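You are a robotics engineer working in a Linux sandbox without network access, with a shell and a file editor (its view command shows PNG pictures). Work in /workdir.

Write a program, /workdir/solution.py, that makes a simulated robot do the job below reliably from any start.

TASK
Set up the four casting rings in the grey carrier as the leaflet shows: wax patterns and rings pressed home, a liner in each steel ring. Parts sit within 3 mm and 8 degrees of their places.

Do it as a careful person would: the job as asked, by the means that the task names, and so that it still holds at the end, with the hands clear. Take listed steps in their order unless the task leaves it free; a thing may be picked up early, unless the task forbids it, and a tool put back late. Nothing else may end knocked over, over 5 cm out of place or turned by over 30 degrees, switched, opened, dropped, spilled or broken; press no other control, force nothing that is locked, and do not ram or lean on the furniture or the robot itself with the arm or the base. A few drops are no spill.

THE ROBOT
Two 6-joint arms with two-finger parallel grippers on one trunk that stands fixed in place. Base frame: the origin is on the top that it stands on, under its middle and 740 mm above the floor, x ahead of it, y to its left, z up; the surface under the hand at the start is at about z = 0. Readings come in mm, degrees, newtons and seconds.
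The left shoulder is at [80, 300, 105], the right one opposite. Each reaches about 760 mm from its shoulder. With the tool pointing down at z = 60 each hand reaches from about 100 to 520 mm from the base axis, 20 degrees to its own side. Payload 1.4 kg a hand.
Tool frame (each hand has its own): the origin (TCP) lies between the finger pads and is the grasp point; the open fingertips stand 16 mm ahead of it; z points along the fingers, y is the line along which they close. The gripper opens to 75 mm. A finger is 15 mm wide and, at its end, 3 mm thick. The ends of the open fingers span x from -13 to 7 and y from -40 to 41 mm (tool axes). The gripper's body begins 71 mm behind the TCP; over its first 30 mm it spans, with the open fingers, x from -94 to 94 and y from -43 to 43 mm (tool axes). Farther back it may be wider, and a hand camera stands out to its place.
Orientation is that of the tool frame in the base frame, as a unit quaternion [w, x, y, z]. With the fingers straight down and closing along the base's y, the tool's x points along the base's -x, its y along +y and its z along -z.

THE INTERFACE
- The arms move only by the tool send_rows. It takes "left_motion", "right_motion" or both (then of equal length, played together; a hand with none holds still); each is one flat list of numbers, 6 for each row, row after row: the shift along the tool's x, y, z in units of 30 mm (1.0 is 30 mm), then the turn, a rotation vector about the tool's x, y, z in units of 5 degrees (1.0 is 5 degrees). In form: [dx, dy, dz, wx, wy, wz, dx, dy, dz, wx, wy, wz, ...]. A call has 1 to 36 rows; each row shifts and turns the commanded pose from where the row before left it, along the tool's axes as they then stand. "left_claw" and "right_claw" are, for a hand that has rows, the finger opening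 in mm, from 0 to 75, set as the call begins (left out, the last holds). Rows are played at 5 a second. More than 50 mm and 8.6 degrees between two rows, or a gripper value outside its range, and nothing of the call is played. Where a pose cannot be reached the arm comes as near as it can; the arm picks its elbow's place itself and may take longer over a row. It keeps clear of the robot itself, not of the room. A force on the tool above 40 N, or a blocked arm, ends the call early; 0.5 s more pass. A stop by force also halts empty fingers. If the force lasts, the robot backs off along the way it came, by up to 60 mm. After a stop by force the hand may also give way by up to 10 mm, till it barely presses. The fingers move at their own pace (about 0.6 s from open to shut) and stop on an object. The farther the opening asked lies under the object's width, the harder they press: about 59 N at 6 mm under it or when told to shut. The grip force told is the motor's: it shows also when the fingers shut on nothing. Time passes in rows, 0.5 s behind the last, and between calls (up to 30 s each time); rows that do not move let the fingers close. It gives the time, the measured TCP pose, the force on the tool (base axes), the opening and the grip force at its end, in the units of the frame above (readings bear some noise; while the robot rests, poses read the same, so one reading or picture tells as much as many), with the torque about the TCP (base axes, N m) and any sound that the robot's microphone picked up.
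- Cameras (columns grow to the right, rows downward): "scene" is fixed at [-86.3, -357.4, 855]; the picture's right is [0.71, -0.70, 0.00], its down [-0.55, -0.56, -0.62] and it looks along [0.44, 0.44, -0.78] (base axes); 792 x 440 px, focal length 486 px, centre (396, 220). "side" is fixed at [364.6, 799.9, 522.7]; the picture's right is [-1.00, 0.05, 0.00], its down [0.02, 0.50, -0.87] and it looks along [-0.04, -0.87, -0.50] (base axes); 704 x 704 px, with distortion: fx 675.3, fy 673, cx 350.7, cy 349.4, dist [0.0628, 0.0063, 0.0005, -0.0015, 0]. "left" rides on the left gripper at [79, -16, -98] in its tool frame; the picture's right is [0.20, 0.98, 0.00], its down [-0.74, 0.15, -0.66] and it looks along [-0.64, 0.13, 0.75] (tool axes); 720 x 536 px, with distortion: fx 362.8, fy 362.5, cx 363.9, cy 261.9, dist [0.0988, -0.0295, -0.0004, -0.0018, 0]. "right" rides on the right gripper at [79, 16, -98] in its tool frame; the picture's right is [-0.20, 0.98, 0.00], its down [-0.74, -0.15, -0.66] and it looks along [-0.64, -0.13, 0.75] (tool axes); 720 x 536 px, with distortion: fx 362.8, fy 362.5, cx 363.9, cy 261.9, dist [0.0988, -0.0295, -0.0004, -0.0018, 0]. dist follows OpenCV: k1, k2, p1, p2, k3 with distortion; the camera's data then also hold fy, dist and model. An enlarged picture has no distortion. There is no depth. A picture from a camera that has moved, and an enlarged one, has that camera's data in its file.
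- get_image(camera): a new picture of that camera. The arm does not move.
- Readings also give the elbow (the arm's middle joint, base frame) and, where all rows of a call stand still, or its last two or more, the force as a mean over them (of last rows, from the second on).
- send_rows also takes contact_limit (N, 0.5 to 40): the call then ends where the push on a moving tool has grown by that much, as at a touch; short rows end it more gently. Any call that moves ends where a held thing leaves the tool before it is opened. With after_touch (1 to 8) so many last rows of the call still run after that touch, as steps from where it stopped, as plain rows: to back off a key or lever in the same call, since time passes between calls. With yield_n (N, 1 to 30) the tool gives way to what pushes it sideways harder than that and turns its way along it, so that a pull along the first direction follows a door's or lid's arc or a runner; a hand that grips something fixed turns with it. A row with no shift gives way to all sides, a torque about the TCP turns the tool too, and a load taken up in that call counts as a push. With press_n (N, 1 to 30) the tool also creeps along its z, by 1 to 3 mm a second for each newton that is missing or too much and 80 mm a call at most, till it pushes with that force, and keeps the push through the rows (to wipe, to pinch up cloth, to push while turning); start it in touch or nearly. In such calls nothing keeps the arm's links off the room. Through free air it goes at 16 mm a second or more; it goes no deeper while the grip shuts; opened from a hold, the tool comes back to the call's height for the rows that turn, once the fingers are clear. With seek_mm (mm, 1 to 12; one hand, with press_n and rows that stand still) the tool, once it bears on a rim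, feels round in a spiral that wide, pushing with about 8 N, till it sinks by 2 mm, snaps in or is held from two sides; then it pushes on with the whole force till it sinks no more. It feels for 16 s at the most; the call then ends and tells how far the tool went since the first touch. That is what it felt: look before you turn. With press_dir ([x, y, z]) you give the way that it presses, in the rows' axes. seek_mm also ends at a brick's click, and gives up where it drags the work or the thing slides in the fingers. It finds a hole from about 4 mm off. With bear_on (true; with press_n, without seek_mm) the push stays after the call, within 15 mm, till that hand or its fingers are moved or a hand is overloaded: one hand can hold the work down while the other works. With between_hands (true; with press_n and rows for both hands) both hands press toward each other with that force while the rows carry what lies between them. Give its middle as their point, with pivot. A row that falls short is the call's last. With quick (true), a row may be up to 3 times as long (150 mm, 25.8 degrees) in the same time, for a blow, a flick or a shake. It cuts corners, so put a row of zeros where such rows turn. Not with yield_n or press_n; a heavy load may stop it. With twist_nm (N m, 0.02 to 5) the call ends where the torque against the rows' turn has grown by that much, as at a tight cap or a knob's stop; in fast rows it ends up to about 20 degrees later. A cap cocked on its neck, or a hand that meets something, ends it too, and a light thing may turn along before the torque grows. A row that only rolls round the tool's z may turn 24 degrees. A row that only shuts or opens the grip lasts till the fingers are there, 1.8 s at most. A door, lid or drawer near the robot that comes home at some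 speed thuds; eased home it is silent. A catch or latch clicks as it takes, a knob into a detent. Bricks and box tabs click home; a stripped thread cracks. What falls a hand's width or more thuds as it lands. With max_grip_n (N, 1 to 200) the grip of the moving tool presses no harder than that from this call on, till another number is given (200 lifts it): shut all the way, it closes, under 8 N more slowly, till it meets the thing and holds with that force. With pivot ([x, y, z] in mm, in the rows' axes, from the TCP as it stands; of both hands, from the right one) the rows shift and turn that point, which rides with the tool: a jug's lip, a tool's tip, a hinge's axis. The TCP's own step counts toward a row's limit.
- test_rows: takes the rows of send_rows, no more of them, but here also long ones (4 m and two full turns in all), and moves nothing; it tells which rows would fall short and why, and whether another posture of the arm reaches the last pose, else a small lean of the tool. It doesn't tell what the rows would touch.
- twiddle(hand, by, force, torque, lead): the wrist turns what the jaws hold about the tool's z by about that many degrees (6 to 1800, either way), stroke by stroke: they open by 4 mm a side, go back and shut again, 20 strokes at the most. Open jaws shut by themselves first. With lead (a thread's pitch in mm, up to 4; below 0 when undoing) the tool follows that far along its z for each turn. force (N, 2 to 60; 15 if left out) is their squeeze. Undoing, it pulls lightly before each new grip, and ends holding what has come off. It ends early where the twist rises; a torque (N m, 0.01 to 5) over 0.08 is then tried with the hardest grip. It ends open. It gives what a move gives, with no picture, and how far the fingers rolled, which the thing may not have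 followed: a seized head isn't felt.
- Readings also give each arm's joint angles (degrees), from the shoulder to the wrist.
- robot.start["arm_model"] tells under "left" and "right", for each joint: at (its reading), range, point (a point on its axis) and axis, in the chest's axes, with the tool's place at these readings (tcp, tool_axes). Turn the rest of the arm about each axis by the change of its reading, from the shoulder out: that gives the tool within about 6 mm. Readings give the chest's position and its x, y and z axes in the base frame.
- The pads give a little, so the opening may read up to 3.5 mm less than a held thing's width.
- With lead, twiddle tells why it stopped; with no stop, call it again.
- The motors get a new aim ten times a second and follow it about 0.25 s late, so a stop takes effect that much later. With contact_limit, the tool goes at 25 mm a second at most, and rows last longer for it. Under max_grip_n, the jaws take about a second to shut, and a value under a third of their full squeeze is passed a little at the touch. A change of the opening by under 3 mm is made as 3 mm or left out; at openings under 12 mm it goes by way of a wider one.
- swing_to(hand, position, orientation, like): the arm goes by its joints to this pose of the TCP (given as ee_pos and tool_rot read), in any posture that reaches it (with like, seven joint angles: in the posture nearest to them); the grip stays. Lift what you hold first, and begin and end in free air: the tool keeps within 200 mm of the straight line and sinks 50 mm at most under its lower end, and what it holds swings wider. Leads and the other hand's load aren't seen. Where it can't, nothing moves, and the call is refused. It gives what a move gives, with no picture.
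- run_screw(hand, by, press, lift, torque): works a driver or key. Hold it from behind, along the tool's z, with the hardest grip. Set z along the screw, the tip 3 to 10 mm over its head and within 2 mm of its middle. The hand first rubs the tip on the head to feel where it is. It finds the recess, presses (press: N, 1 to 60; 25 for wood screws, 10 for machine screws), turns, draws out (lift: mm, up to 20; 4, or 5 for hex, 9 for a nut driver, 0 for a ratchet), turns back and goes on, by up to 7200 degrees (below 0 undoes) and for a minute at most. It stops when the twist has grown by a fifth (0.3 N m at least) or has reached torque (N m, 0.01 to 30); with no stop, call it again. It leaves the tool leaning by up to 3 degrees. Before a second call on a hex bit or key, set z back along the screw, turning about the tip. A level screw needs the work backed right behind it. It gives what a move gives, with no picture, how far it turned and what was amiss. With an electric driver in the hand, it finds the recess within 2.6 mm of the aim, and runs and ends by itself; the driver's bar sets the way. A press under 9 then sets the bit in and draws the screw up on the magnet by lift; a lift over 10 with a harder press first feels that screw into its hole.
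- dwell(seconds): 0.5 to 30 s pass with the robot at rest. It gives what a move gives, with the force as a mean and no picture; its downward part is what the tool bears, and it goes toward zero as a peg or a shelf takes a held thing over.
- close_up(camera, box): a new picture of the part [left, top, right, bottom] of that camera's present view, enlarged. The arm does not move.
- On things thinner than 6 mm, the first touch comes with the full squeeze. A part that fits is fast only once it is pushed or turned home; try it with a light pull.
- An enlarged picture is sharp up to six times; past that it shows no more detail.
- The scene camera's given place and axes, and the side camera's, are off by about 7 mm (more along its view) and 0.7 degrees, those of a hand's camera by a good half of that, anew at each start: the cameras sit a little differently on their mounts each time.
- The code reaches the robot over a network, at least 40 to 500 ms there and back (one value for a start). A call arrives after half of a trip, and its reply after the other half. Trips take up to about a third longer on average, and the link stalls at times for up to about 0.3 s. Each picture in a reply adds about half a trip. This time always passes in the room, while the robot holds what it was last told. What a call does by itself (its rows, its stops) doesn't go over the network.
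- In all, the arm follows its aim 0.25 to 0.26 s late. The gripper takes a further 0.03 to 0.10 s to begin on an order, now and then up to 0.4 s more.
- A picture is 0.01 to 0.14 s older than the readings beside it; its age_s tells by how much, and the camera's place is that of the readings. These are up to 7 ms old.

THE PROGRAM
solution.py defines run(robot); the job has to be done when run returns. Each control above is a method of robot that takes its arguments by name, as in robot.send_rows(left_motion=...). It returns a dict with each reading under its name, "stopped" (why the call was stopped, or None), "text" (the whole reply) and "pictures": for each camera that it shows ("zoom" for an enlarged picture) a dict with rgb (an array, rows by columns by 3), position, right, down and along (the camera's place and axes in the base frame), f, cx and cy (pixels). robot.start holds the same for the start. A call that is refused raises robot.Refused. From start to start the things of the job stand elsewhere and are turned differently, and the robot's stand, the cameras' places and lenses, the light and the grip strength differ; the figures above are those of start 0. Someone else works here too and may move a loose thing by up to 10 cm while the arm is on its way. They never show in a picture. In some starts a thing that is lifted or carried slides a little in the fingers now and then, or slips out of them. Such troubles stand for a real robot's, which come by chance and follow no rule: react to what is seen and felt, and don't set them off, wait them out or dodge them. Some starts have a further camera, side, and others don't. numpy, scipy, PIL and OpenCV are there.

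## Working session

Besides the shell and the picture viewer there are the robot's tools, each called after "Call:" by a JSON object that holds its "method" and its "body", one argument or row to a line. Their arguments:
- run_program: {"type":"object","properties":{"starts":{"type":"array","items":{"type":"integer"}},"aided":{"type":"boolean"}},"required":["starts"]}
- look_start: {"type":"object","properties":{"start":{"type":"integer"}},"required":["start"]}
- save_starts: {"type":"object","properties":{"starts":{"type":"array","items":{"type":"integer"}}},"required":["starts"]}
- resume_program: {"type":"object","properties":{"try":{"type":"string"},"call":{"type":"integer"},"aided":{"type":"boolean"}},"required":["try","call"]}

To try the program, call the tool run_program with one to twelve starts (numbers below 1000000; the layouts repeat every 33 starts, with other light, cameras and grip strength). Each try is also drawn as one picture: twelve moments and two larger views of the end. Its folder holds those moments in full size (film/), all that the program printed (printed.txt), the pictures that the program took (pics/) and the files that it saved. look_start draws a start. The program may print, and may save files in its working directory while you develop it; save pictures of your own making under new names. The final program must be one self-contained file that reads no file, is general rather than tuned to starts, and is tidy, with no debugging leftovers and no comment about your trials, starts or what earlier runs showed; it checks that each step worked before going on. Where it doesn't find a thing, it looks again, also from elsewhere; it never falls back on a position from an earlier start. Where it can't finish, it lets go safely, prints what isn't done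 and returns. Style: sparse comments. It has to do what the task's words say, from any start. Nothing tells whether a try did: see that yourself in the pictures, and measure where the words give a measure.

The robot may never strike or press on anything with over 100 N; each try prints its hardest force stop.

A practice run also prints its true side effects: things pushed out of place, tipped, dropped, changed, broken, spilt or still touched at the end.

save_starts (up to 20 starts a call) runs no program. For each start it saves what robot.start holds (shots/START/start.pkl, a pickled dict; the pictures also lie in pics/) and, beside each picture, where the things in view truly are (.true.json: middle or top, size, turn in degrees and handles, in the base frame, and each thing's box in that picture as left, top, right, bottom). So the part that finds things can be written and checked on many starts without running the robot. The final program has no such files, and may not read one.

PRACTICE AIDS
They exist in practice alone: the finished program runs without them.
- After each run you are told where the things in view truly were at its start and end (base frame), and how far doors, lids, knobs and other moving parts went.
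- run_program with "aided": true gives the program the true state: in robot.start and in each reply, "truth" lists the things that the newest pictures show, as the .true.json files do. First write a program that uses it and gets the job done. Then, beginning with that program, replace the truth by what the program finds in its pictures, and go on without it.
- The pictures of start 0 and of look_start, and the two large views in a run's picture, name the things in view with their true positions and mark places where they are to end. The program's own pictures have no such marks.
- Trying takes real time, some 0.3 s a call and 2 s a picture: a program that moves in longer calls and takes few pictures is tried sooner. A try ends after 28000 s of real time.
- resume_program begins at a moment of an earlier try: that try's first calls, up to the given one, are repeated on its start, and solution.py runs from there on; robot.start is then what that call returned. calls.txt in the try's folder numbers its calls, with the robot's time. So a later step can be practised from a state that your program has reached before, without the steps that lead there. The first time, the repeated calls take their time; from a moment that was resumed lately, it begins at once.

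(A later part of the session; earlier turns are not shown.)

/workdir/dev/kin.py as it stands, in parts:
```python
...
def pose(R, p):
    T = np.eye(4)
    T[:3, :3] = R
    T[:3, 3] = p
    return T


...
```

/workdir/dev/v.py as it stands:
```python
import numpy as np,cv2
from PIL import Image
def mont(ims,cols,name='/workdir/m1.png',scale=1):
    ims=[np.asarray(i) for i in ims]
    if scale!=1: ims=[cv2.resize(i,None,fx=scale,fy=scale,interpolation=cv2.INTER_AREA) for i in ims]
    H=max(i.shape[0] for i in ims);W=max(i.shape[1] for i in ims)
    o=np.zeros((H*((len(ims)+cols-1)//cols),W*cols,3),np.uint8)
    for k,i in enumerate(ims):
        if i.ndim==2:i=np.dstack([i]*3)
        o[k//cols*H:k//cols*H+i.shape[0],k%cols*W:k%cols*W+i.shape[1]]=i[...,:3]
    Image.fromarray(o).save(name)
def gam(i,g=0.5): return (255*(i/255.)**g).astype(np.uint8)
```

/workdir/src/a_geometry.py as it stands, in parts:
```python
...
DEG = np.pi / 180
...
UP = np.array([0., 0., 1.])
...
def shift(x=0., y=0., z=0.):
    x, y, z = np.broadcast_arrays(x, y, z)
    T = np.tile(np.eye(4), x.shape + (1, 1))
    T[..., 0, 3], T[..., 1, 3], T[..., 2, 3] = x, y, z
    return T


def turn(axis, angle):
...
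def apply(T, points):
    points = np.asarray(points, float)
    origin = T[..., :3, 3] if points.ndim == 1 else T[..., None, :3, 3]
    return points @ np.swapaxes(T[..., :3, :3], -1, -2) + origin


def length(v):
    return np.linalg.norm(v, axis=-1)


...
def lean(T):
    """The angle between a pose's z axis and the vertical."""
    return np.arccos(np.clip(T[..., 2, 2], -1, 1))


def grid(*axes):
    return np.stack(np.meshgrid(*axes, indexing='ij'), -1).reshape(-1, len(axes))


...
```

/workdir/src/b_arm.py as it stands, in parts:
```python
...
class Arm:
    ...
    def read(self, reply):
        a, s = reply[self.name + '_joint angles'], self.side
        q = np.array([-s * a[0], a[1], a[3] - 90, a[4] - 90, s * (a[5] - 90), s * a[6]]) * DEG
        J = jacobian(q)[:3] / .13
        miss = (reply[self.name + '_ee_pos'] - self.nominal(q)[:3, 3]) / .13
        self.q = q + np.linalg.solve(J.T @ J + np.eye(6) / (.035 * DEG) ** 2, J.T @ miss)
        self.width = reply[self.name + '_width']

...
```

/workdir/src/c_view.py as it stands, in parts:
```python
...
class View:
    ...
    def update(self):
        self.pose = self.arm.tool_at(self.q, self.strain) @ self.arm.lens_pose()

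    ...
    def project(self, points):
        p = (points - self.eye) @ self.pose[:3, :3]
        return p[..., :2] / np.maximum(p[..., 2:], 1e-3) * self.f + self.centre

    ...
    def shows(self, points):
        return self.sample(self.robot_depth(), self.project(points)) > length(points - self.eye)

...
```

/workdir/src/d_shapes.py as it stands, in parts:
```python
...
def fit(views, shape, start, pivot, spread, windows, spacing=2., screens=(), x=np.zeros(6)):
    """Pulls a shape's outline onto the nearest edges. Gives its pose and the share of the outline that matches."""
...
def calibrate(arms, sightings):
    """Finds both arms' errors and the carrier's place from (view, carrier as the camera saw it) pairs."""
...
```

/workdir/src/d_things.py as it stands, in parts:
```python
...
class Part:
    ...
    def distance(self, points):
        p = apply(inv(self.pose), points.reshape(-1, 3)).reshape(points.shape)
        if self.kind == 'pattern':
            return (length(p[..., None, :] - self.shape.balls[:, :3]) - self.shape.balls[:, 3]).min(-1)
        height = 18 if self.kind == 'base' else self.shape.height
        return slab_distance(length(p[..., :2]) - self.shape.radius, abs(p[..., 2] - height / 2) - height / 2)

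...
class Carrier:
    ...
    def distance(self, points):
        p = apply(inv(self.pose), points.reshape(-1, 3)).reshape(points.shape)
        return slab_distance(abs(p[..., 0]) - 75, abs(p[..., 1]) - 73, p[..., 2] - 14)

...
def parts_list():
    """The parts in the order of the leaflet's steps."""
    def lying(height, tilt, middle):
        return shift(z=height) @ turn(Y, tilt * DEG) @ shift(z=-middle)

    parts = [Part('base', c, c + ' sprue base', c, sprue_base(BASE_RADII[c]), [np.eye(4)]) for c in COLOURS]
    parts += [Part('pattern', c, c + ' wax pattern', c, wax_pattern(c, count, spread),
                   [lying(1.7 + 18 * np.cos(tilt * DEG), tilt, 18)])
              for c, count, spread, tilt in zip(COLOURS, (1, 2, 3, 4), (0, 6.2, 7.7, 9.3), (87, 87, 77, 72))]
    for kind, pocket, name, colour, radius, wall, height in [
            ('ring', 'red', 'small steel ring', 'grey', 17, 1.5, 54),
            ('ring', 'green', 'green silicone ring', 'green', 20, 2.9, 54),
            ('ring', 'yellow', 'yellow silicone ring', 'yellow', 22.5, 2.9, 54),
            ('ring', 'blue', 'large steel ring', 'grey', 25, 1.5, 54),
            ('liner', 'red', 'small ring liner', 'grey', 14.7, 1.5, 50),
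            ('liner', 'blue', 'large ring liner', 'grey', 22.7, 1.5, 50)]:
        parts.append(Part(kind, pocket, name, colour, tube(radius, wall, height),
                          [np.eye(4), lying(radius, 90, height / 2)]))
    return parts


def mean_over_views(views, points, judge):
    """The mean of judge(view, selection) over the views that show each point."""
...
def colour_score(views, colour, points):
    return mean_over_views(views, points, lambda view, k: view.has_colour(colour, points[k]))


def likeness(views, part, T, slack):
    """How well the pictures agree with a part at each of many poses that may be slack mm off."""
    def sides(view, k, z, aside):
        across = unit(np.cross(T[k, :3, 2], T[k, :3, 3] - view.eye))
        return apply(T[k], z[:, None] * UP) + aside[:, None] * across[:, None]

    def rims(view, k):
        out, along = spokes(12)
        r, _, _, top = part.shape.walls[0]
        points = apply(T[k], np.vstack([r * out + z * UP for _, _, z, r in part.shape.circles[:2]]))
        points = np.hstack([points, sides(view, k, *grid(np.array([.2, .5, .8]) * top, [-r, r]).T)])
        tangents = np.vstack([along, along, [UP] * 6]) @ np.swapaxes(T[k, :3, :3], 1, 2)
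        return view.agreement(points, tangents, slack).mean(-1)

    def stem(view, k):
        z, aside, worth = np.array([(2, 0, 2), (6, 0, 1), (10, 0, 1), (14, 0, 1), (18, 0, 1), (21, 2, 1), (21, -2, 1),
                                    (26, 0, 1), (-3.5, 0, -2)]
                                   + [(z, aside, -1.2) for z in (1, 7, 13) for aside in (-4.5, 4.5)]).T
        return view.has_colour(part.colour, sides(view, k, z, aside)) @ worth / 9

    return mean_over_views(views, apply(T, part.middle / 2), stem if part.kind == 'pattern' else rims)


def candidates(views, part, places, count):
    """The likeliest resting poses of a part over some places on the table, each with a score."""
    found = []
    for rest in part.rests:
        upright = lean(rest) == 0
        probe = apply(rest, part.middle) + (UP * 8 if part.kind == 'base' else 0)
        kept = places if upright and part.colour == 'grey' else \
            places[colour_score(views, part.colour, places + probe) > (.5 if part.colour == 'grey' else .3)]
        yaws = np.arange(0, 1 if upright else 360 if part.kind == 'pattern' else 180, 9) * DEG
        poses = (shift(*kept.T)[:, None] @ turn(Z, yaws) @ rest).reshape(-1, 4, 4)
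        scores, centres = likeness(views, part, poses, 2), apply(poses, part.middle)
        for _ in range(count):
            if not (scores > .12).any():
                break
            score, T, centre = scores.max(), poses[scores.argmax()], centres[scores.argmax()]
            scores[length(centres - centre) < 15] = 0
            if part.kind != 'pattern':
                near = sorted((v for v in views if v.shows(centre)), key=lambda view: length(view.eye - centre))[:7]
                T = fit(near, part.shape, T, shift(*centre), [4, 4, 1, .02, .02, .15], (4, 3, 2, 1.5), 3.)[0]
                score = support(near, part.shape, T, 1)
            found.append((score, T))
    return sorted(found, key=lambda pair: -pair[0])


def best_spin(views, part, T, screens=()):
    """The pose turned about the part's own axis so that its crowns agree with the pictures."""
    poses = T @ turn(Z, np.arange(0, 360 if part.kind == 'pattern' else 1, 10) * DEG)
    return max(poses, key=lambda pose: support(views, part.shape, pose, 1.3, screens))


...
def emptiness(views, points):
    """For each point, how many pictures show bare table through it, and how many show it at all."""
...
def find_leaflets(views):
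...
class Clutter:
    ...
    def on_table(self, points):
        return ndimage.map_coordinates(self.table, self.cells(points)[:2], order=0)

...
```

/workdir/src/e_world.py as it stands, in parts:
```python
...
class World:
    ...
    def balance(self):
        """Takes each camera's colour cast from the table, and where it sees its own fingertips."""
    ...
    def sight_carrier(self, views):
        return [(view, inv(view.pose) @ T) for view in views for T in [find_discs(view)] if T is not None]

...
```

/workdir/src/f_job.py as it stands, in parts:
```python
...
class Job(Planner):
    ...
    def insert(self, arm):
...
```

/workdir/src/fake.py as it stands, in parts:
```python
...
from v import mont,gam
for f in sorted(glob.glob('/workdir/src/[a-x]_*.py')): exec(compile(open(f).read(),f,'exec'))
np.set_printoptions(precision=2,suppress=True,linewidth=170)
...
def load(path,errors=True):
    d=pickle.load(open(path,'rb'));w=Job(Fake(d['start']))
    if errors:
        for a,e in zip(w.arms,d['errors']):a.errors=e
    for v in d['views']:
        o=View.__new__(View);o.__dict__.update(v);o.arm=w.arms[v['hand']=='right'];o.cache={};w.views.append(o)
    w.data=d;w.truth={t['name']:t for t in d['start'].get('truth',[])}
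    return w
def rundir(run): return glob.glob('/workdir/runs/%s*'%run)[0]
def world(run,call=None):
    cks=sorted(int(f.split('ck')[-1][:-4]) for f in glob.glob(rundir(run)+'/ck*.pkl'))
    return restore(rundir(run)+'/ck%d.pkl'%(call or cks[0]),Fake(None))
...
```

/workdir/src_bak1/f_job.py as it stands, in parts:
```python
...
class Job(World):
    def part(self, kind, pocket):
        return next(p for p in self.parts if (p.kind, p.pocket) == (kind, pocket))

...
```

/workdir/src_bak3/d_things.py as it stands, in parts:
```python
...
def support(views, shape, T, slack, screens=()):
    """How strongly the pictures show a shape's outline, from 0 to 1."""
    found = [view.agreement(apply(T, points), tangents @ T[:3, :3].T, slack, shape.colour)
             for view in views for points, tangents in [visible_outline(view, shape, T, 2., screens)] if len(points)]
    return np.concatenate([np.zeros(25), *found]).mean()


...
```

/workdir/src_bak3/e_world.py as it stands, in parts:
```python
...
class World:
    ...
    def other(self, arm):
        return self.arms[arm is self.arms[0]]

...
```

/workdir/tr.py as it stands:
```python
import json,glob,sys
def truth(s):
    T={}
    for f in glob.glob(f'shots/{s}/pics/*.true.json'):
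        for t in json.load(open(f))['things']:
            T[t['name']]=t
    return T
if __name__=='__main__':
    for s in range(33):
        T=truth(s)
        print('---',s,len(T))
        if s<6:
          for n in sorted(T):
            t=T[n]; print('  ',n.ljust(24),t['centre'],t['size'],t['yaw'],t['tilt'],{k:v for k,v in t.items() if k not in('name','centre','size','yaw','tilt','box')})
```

```bash
cd /workdir; cat > e1.py <<'E'
import sys
sys.path.insert(0,'/workdir/src'); from ed import *
sub('d_things.py', '''    return mean_over_views(views, apply(T, part.middle / 2), stem if part.kind == 'pattern' else rims)
''', '''    if len(T) > 6000:
        return np.concatenate([likeness(views, part, half, slack) for half in np.array_split(T, 2)])
    return mean_over_views(views, apply(T, part.middle / 2), stem if part.kind == 'pattern' else rims)
''')
cut('d_things.py', 'def candidates(', 'def best_spin(', '''def peaks(scores, points, count):
    """The indices of the best scores that lie apart from each other."""
    scores, found = scores.copy(), []
    while len(found) < count and (scores > .12).any():
        found.append(scores.argmax())
        scores[length(points - points[found[-1]]) < 15] = 0
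    return found


def candidates(views, part, places):
    """The likeliest resting poses of a part over some places on the table, each with a score."""
    found = []
    for rest in part.rests:
        upright = lean(rest) == 0
        probe = apply(rest, part.middle) + (UP * 8 if part.kind == 'base' else 0)
        kept = places if upright and part.colour == 'grey' else \\
            places[colour_score(views, part.colour, places + probe) > (.5 if part.colour == 'grey' else .3)]
        turns = turn(Z, np.arange(0, 1 if upright else 360 if part.kind == 'pattern' else 180, 9) * DEG) @ rest
        scores = np.array([likeness(views, part, shift(*kept.T) @ T, 2) for T in turns])
        print(part.name, len(kept))
        for k in peaks(scores.max(0), kept, 4):
            score, T = scores[:, k].max(), shift(*kept[k]) @ turns[scores[:, k].argmax()]
            if part.kind != 'pattern':
                centre = apply(T, part.middle)
                near = sorted((v for v in views if v.shows(centre)), key=lambda view: length(view.eye - centre))[:7]
                T = fit(near, part.shape, T, shift(*centre), [4, 4, 1, .02, .02, .15], (4, 3, 2, 1.5), 3.)[0]
                score = support(near, part.shape, T, 1)
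            found.append((score, T))
    return found


''')
sub('d_things.py', '''                   [lying(1.7 + 18 * np.cos(tilt * DEG), tilt, 18)])''', '''                   [lying(floor + 1.7 + 18 * np.cos(tilt * DEG), tilt, 18) for floor in (0, 11)])''')
E
python3 e1.py; cat > t12.py <<'E'
exec(open('/workdir/src/fake.py').read())
import time,resource
from tr import truth
for s in sys.argv[1:]:
    w=pickle.load(open('/workdir/dev/w%s.pkl'%s,'rb'));w.parts=parts_list()
    T=truth(int(s));off=w.carrier.pose[:3,3]-T['ring carrier']['centre'];off[2]=0
    places = grid(np.arange(-30, 660, 3.), np.arange(-400, 800, 3.), [0.])
    places = places[w.clutter.on_table(places)]
    for thing in [w.carrier] + w.leaflets: places = places[thing.distance(places + 10 * UP) > 3]
    for p in w.parts[4:]:
        t=time.process_time()
        c=sorted(candidates(w.views,p,places),key=lambda e:-e[0])
        print(s,p.name[:14],'%.1fs'%(time.process_time()-t),T[p.name]['centre'],' '.join('%.2f@%.0f'%(sc,length(apply(P,p.middle)-off-T[p.name]['centre'])) for sc,P in c))
print(resource.getrusage(0).ru_maxrss//1024)
E
(OMP_NUM_THREADS=1 python3 t12.py 25 6 > o0.txt 2>&1 &  OMP_NUM_THREADS=1 python3 t12.py 10 9 > o1.txt 2>&1; wait); head -31 o0.txt; grep -h '@' o0.txt o1.txt | tail -30; tail -1 o0.txt
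```

```text
red wax pattern 399
red wax pattern 373
25 red wax patter 3.3s [214.0, 607.0, 4.0] 0.75@3 0.47@202 0.41@899 0.41@189 0.41@211 0.41@202 0.41@218 0.40@899
green wax pattern 920
green wax pattern 930
25 green wax patt 1.8s [424.0, 653.0, 4.0] 0.81@2 0.51@13 0.45@263 0.44@280 0.44@298 0.43@273 0.43@302 0.42@397
yellow wax pattern 1007
yellow wax pattern 1016
25 yellow wax pat 1.8s [138.0, 670.0, 6.0] 0.88@1 0.52@16 0.51@14 0.46@499 0.44@178 0.44@213 0.43@170 0.42@977
blue wax pattern 1416
blue wax pattern 1383
25 blue wax patte 1.7s [438.0, 564.0, 18.0] 0.53@4 0.53@955 0.52@958 0.49@943 0.45@795 0.44@937 0.44@950 0.44@948
small steel ring 71455
small steel ring 5772
25 small steel ri 9.9s [301.0, 215.0, 17.0] 0.55@4 0.48@155 0.40@152 0.38@622 0.38@646 0.32@188 0.26@512 0.22@281
green silicone ring 823
green silicone ring 859
25 green silicone 2.5s [304.0, 298.0, 20.0] 0.64@4 0.17@11 0.16@14 0.15@333 0.15@336 0.15@347 0.10@334 0.07@286
yellow silicone ring 979
yellow silicone ring 1010
25 yellow silicon 2.7s [442.0, 277.0, 27.0] 0.75@2 0.25@10 0.25@16 0.22@357 0.17@16 0.13@577 0.08@24 0.03@316
large steel ring 71455
large steel ring 6118
25 large steel ri 9.5s [190.0, 180.0, 27.0] 0.60@451 0.55@274 0.53@2 0.45@292 0.28@418 0.28@432 0.28@637 0.22@293
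small ring liner 71455
small ring liner 5593
25 small ring lin 8.2s [169.0, 295.0, 25.0] 0.65@4 0.35@747 0.34@271 0.29@620 0.24@562 0.21@302 0.20@126 0.10@778
large ring liner 71455
large ring liner 6032
25 large ring lin 9.3s [477.0, 139.0, 25.0] 0.70@5 0.62@143 0.60@581 0.43@288 0.43@529 0.29@560 0.23@562 0.22@14
red wax pattern 225
6 red wax patter 2.9s [491.0, 160.0, 4.0] 0.71@9 0.44@168 0.43@167 0.41@197 0.41@182 0.39@173 0.39@198 0.39@200
6 green wax patt 1.7s [171.0, 260.0, 4.0] 0.78@10 0.48@335 0.48@350 0.44@14 0.43@365 0.42@339 0.42@370 0.41@328
6 yellow wax pat 1.6s [426.0, -122.0, 6.0] 0.87@5 0.45@209 0.45@422 0.45@10 0.44@470 0.41@432 0.41@12 0.39@464
6 blue wax patte 1.3s [171.0, 74.0, 7.0] 0.76@4 0.43@21 0.42@18 0.42@186 0.41@175 0.41@205 0.41@197 0.37@14
6 small steel ri 10.7s [324.0, -159.0, 17.0] 0.64@7 0.46@117 0.45@176 0.33@156 0.32@594 0.30@461 0.14@463 0.13@202
6 green silicone 2.7s [432.0, 38.0, 20.0] 0.68@5 0.21@263 0.18@291 0.15@11 0.14@269 0.12@275 0.06@276 -0.06@411
6 yellow silicon 2.4s [328.0, -274.0, 27.0] 0.86@11 0.29@21 0.25@498 0.21@19 0.20@486 0.20@502 0.17@9 0.15@16
6 large steel ri 10.8s [183.0, -234.0, 27.0] 0.67@10 0.53@140 0.42@266 0.25@628 0.18@141 0.17@627 0.15@477 0.15@270
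6 small ring lin 10.1s [171.0, -82.0, 25.0] 0.70@4 0.40@169 0.35@249 0.27@430 0.27@234 0.22@475 0.13@372 0.12@319
6 large ring lin 11.2s [457.0, -256.0, 25.0] 0.73@13 0.64@142 0.41@283 0.31@567 0.29@755 0.15@623 0.11@100 0.06@164
10 red wax patter 3.5s [387.0, 130.0, 4.0] 0.65@461 0.57@8 0.56@474 0.55@475 0.55@468 0.46@173 0.42@193 0.40@170
10 green wax patt 1.5s [435.0, 538.0, 4.0] 0.65@23 0.51@526 0.46@524 0.44@77 0.41@550 0.41@529 0.41@90 0.41@84
10 yellow wax pat 1.6s [228.0, 408.0, 6.0] 0.60@13 0.44@142 0.43@20 0.43@120 0.43@23 0.43@100 0.41@144 0.40@445
10 blue wax patte 1.4s [376.0, 253.0, 7.0] 0.81@8 0.45@242 0.44@22 0.43@587 0.41@216 0.41@224 0.41@245 0.41@207
10 small steel ri 11.8s [462.0, 171.0, 17.0] 0.53@11 0.43@297 0.41@239 0.34@437 0.31@455 0.27@241 0.20@527 0.19@443
10 green silicone 2.3s [154.0, 66.0, 20.0] 0.68@8 0.23@7 0.21@567 0.18@15 0.13@16 0.11@13 0.09@515 0.08@573
10 yellow silicon 2.3s [257.0, -33.0, 27.0] 0.67@13 0.31@11 0.19@12 0.18@535 0.17@19 0.17@544 0.15@530 0.14@20
10 large steel ri 10.9s [47.0, 119.0, 27.0] 0.63@9 0.49@250 0.43@390 0.34@454 0.22@366 0.20@334 0.13@521 0.05@508
10 small ring lin 10.0s [264.0, 53.0, 25.0] 0.72@7 0.30@80 0.28@426 0.25@351 0.24@173 0.22@396 0.21@342 0.13@335
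10 large ring lin 11.0s [406.0, -51.0, 25.0] 0.67@16 0.60@160 0.39@400 0.36@355 0.33@411 0.30@211 0.29@366 0.18@261
9 red wax patter 3.0s [408.0, 35.0, 4.0] 0.64@5 0.41@359 0.41@328 0.41@341 0.40@335 0.39@362 0.39@367 0.37@336
9 green wax patt 1.6s [446.0, 173.0, 4.0] 0.75@4 0.48@208 0.48@209 0.46@229 0.45@261 0.44@215 0.43@229 0.43@211
9 yellow wax pat 1.2s [353.0, 292.0, 6.0] 0.66@5 0.52@15 0.45@101 0.45@14 0.43@88 0.42@119 0.42@92 0.42@504
9 blue wax patte 1.2s [282.0, 281.0, 7.0] 0.73@3 0.47@19 0.45@17 0.44@124 0.44@138 0.41@141 0.40@125 0.39@20
9 small steel ri 10.0s [279.0, -141.0, 17.0] 0.63@4 0.45@270 0.38@337 0.34@325 0.26@555 0.24@204 0.24@221 0.22@140
9 green silicone 2.2s [390.0, -56.0, 20.0] 0.78@5 0.25@14 0.23@16 0.22@429 0.20@425 0.17@438 0.08@441 0.03@440
9 yellow silicon 1.9s [530.0, -170.0, 27.0] 0.24@551 0.24@543 0.20@558 0.17@567 0.13@291 0.11@547
9 large steel ri 9.7s [320.0, 190.0, 27.0] 0.72@4 0.33@185 0.32@135 0.28@407 0.16@437 0.15@327 0.13@539 0.07@341
9 small ring lin 9.5s [437.0, 83.0, 25.0] 0.66@6 0.27@481 0.27@468 0.25@144 0.25@300 0.21@470 0.18@407 0.15@391
9 large ring lin 9.8s [144.0, -178.0, 25.0] 0.58@405 0.51@5 0.40@201 0.34@586 0.25@562 0.18@10 0.13@335 0.12@745
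315
```

```bash
cd /workdir; cat > t13.py <<'E'
exec(open('/workdir/src/fake.py').read())
from tr import truth
w=pickle.load(open('/workdir/dev/w9.pkl','rb'))
T=truth(9);off=w.carrier.pose[:3,3]-T['ring carrier']['centre'];off[2]=0
c=np.array(T['yellow silicone ring']['centre'])+off
print(c,w.clutter.on_table(c[None]),[l.distance(c[None]) for l in w.leaflets])
V=sorted((v for v in w.views if v.shows(c)),key=lambda v:length(v.eye-c))[:5];ims=[]
for v in V:
    im=gam(v.rgb,.7).copy();cv2.circle(im,tuple(v.project(c).astype(int)),30,(255,0,255),2);ims.append(im)
m=np.dstack([w.clutter.table*120,np.clip(w.clutter.height*3,0,255),w.clutter.bare*120]).astype(np.uint8)[::-1,::-1]
ims.append(cv2.resize(m,(720,536),interpolation=0))
mont(ims,3,scale=.66)
E
python3 t13.py
```

```text
[ 532.66 -172.06   27.  ] [ True] [array([66.55]), array([-7.35])]
```

View /workdir/m1.png

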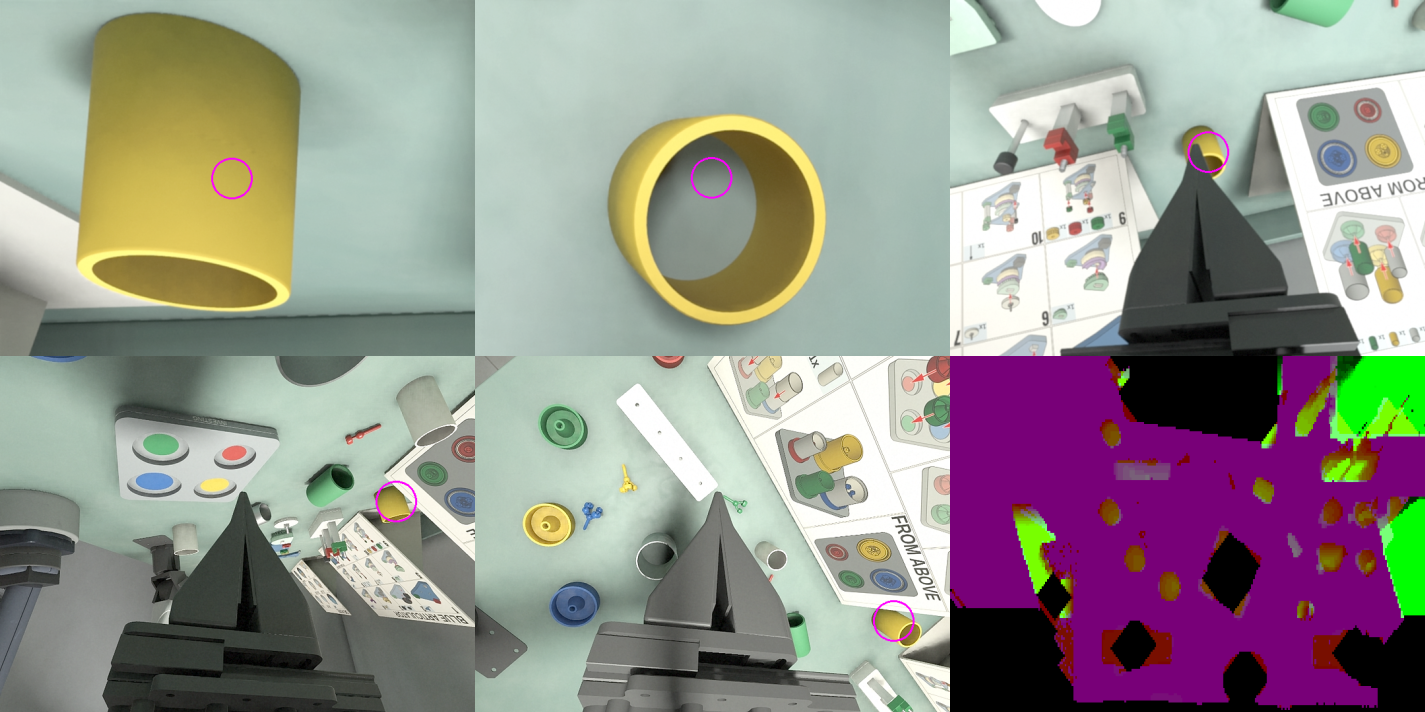

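```bash
cd /workdir; cat > t13.py <<'E'
exec(open('/workdir/src/fake.py').read())
from tr import truth
import json
print([ (t['name'],t['centre'],t['size']) for t in json.load(open('shots/9/pics/000_scene.true.json'))['things']][-3:])
def pr(n,w,s):
    T=truth(s%33);off=w.carrier.pose[:3,3]-T['ring carrier']['centre']
    print(n,[(l.pose[:2,3]-off[:2]).round().tolist()+[round(np.arctan2(l.pose[1,0],l.pose[0,0])/DEG)] for l in w.leaflets],'%.0f'%np.diff([l.pose[1,3] for l in w.leaflets]+[np.nan])[0])
for s in (6,9,10,25): pr(s,pickle.load(open('/workdir/dev/w%d.pkl'%s,'rb')),s)
for r in ('027_start0','027_start1','028_start0','033_start34','033_start35','033_start43','033_start58'): pr(r,world(r),int(r.split('start')[1]))
ims=[cv2.imread('shots/%d/pics/000_scene.png'%s)[...,::-1] for s in (1,6,9,10,22,25)]
mont(ims,2,scale=.9)
E
python3 t13.py
```

```text
[('blue wax pattern', [282.0, 281.0, 7.0], [28.0, 26.0, 36.0]), ('large steel ring', [320.0, 190.0, 27.0], [50.0, 50.0, 54.0]), ('red post', [442.0, -290.0, 53.0], [14.0, 26.0, 94.0])]
6 [[538.0, 14.0, -1], [487.0, -586.0, -4]] -600
9 [[510.0, 114.0, -7], [507.0, -366.0, -1]] -480
10 [[520.0, 188.0, -4], [481.0, -388.0, -4]] -576
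25 [[533.0, 489.0, -3], [518.0, -171.0, -1]] -660
027_start0 [[501.0, 8.0, 1], [519.0, -572.0, -1]] -580
027_start1 [[451.0, -42.0, -3], [463.0, -574.0, -1]] -532
028_start0 [[501.0, 8.0, 1], [519.0, -572.0, -1]] -580
033_start34 [[448.0, -38.0, -4], [466.0, -578.0, 0]] -540
033_start35 [[527.0, 274.0, 0], [503.0, -282.0, -2]] -556
033_start43 [[521.0, 188.0, -4], [482.0, -388.0, -4]] -576
033_start58 [[513.0, -177.0, -1], [534.0, 479.0, -4]] 656
```

View /workdir/m1.png

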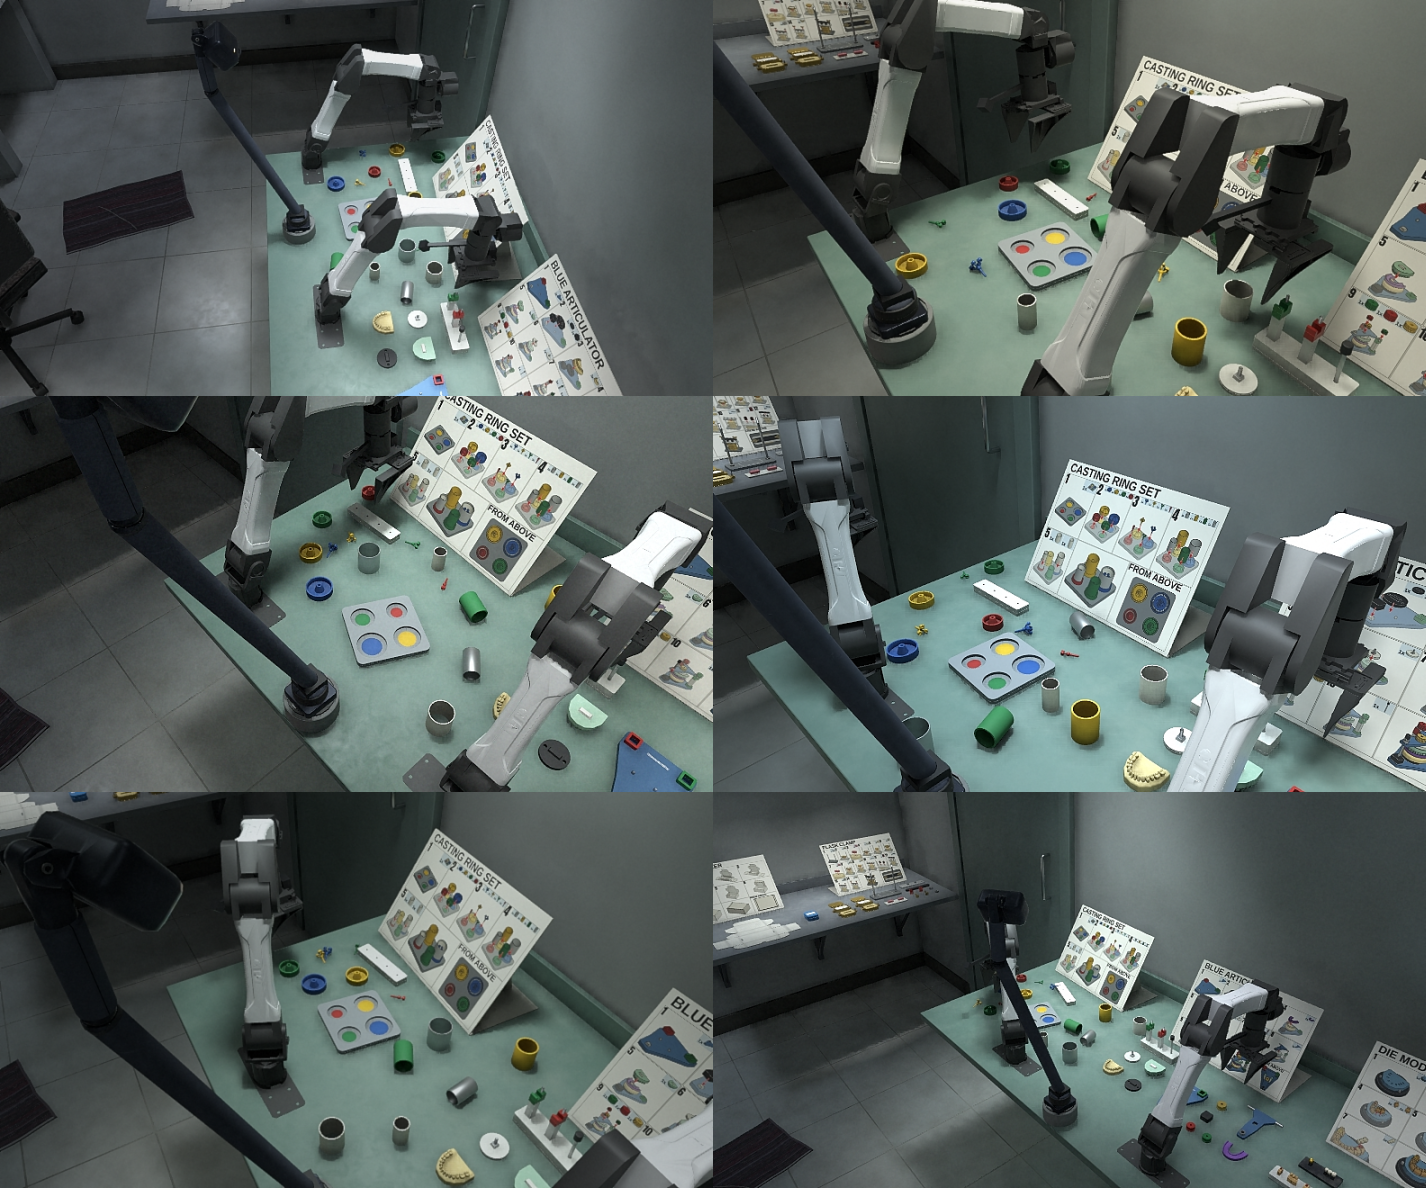

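```bash
cd /workdir; cat > t13.py <<'E'
exec(open('/workdir/src/fake.py').read())
w=load(rundir('015_start9')+'/out.pkl',False)
for v in w.views:v.update()
w.balance();s=w.sight_carrier(w.views);c,m=calibrate(w.arms,s)
for v in w.views:v.update()
print([(v.arm.name[0],int(v.f)) for v in w.views])
whole=[v for v in w.views if v.f<400]
ims=[]
for V in (whole,):
    L=find_leaflets(V);print([(l.pose[:2,3],np.arctan2(l.pose[1,0],l.pose[0,0])/DEG) for l in L])
    xs,ys=np.arange(380,700,1.),np.arange(-800,400,1.)
    e,s=emptiness(V,grid(xs,ys,[0.]))
    cov=(np.clip(1-6*e/(s+.1),-1,1)*(s>0)).reshape(len(xs),-1)
    im=np.dstack([np.uint8(cov*120+127)]*3).copy()
    for l in L:
        p=apply(l.pose,[[100,-210,0],[0,-210,0],[0,210,0],[100,210,0]])
        cv2.polylines(im,[np.int32(np.c_[p[:,1]+800,p[:,0]-380])],False,(255,0,0))
    ims.append(im)
mont(ims,1,scale=1)
E
OMP_NUM_THREADS=1 python3 t13.py
```

```text
[('l', 380), ('l', 380), ('l', 380), ('l', 380), ('l', 380), ('l', 380), ('l', 380), ('l', 380), ('l', 380), ('l', 380), ('r', 380), ('r', 380), ('r', 380), ('r', 380), ('r', 380), ('r', 380), ('r', 380), ('l', 380), ('l', 380), ('l', 380), ('l', 380), ('l', 380), ('l', 380), ('l', 380), ('l', 380), ('l', 380), ('l', 380), ('l', 380), ('l', 380), ('l', 380), ('l', 380), ('l', 380), ('l', 380), ('l', 380), ('l', 380), ('l', 380), ('r', 380), ('r', 380), ('r', 380), ('r', 380), ('r', 380), ('r', 380), ('r', 380), ('r', 380), ('r', 380), ('r', 380), ('r', 380), ('r', 380), ('r', 380), ('r', 380), ('r', 380), ('r', 380), ('r', 380), ('r', 380), ('r', 380), ('l', 1303), ('l', 1369), ('l', 1101), ('l', 1274), ('l', 1342), ('l', 1218), ('l', 1205), ('l', 1233), ('l', 1317), ('l', 1289), ('l', 2194), ('l', 2233), ('l', 2199), ('l', 2233), ('l', 2227), ('l', 2201), ('l', 2197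), ('l', 2216), ('l', 2219), ('l', 2220), ('l', 2210), ('l', 2231), ('l', 2138), ('l', 2223), ('l', 2198), ('l', 2227), ('l', 1079), ('l', 1182), ('r', 1083), ('r', 1321), ('r', 1211), ('r', 1394), ('r', 1278), ('r', 1052), ('r', 1383), ('r', 1247)]
[(array([513., 116.]), np.float64(-7.0)), (array([ 507., -484.]), np.float64(-1.0))]
```

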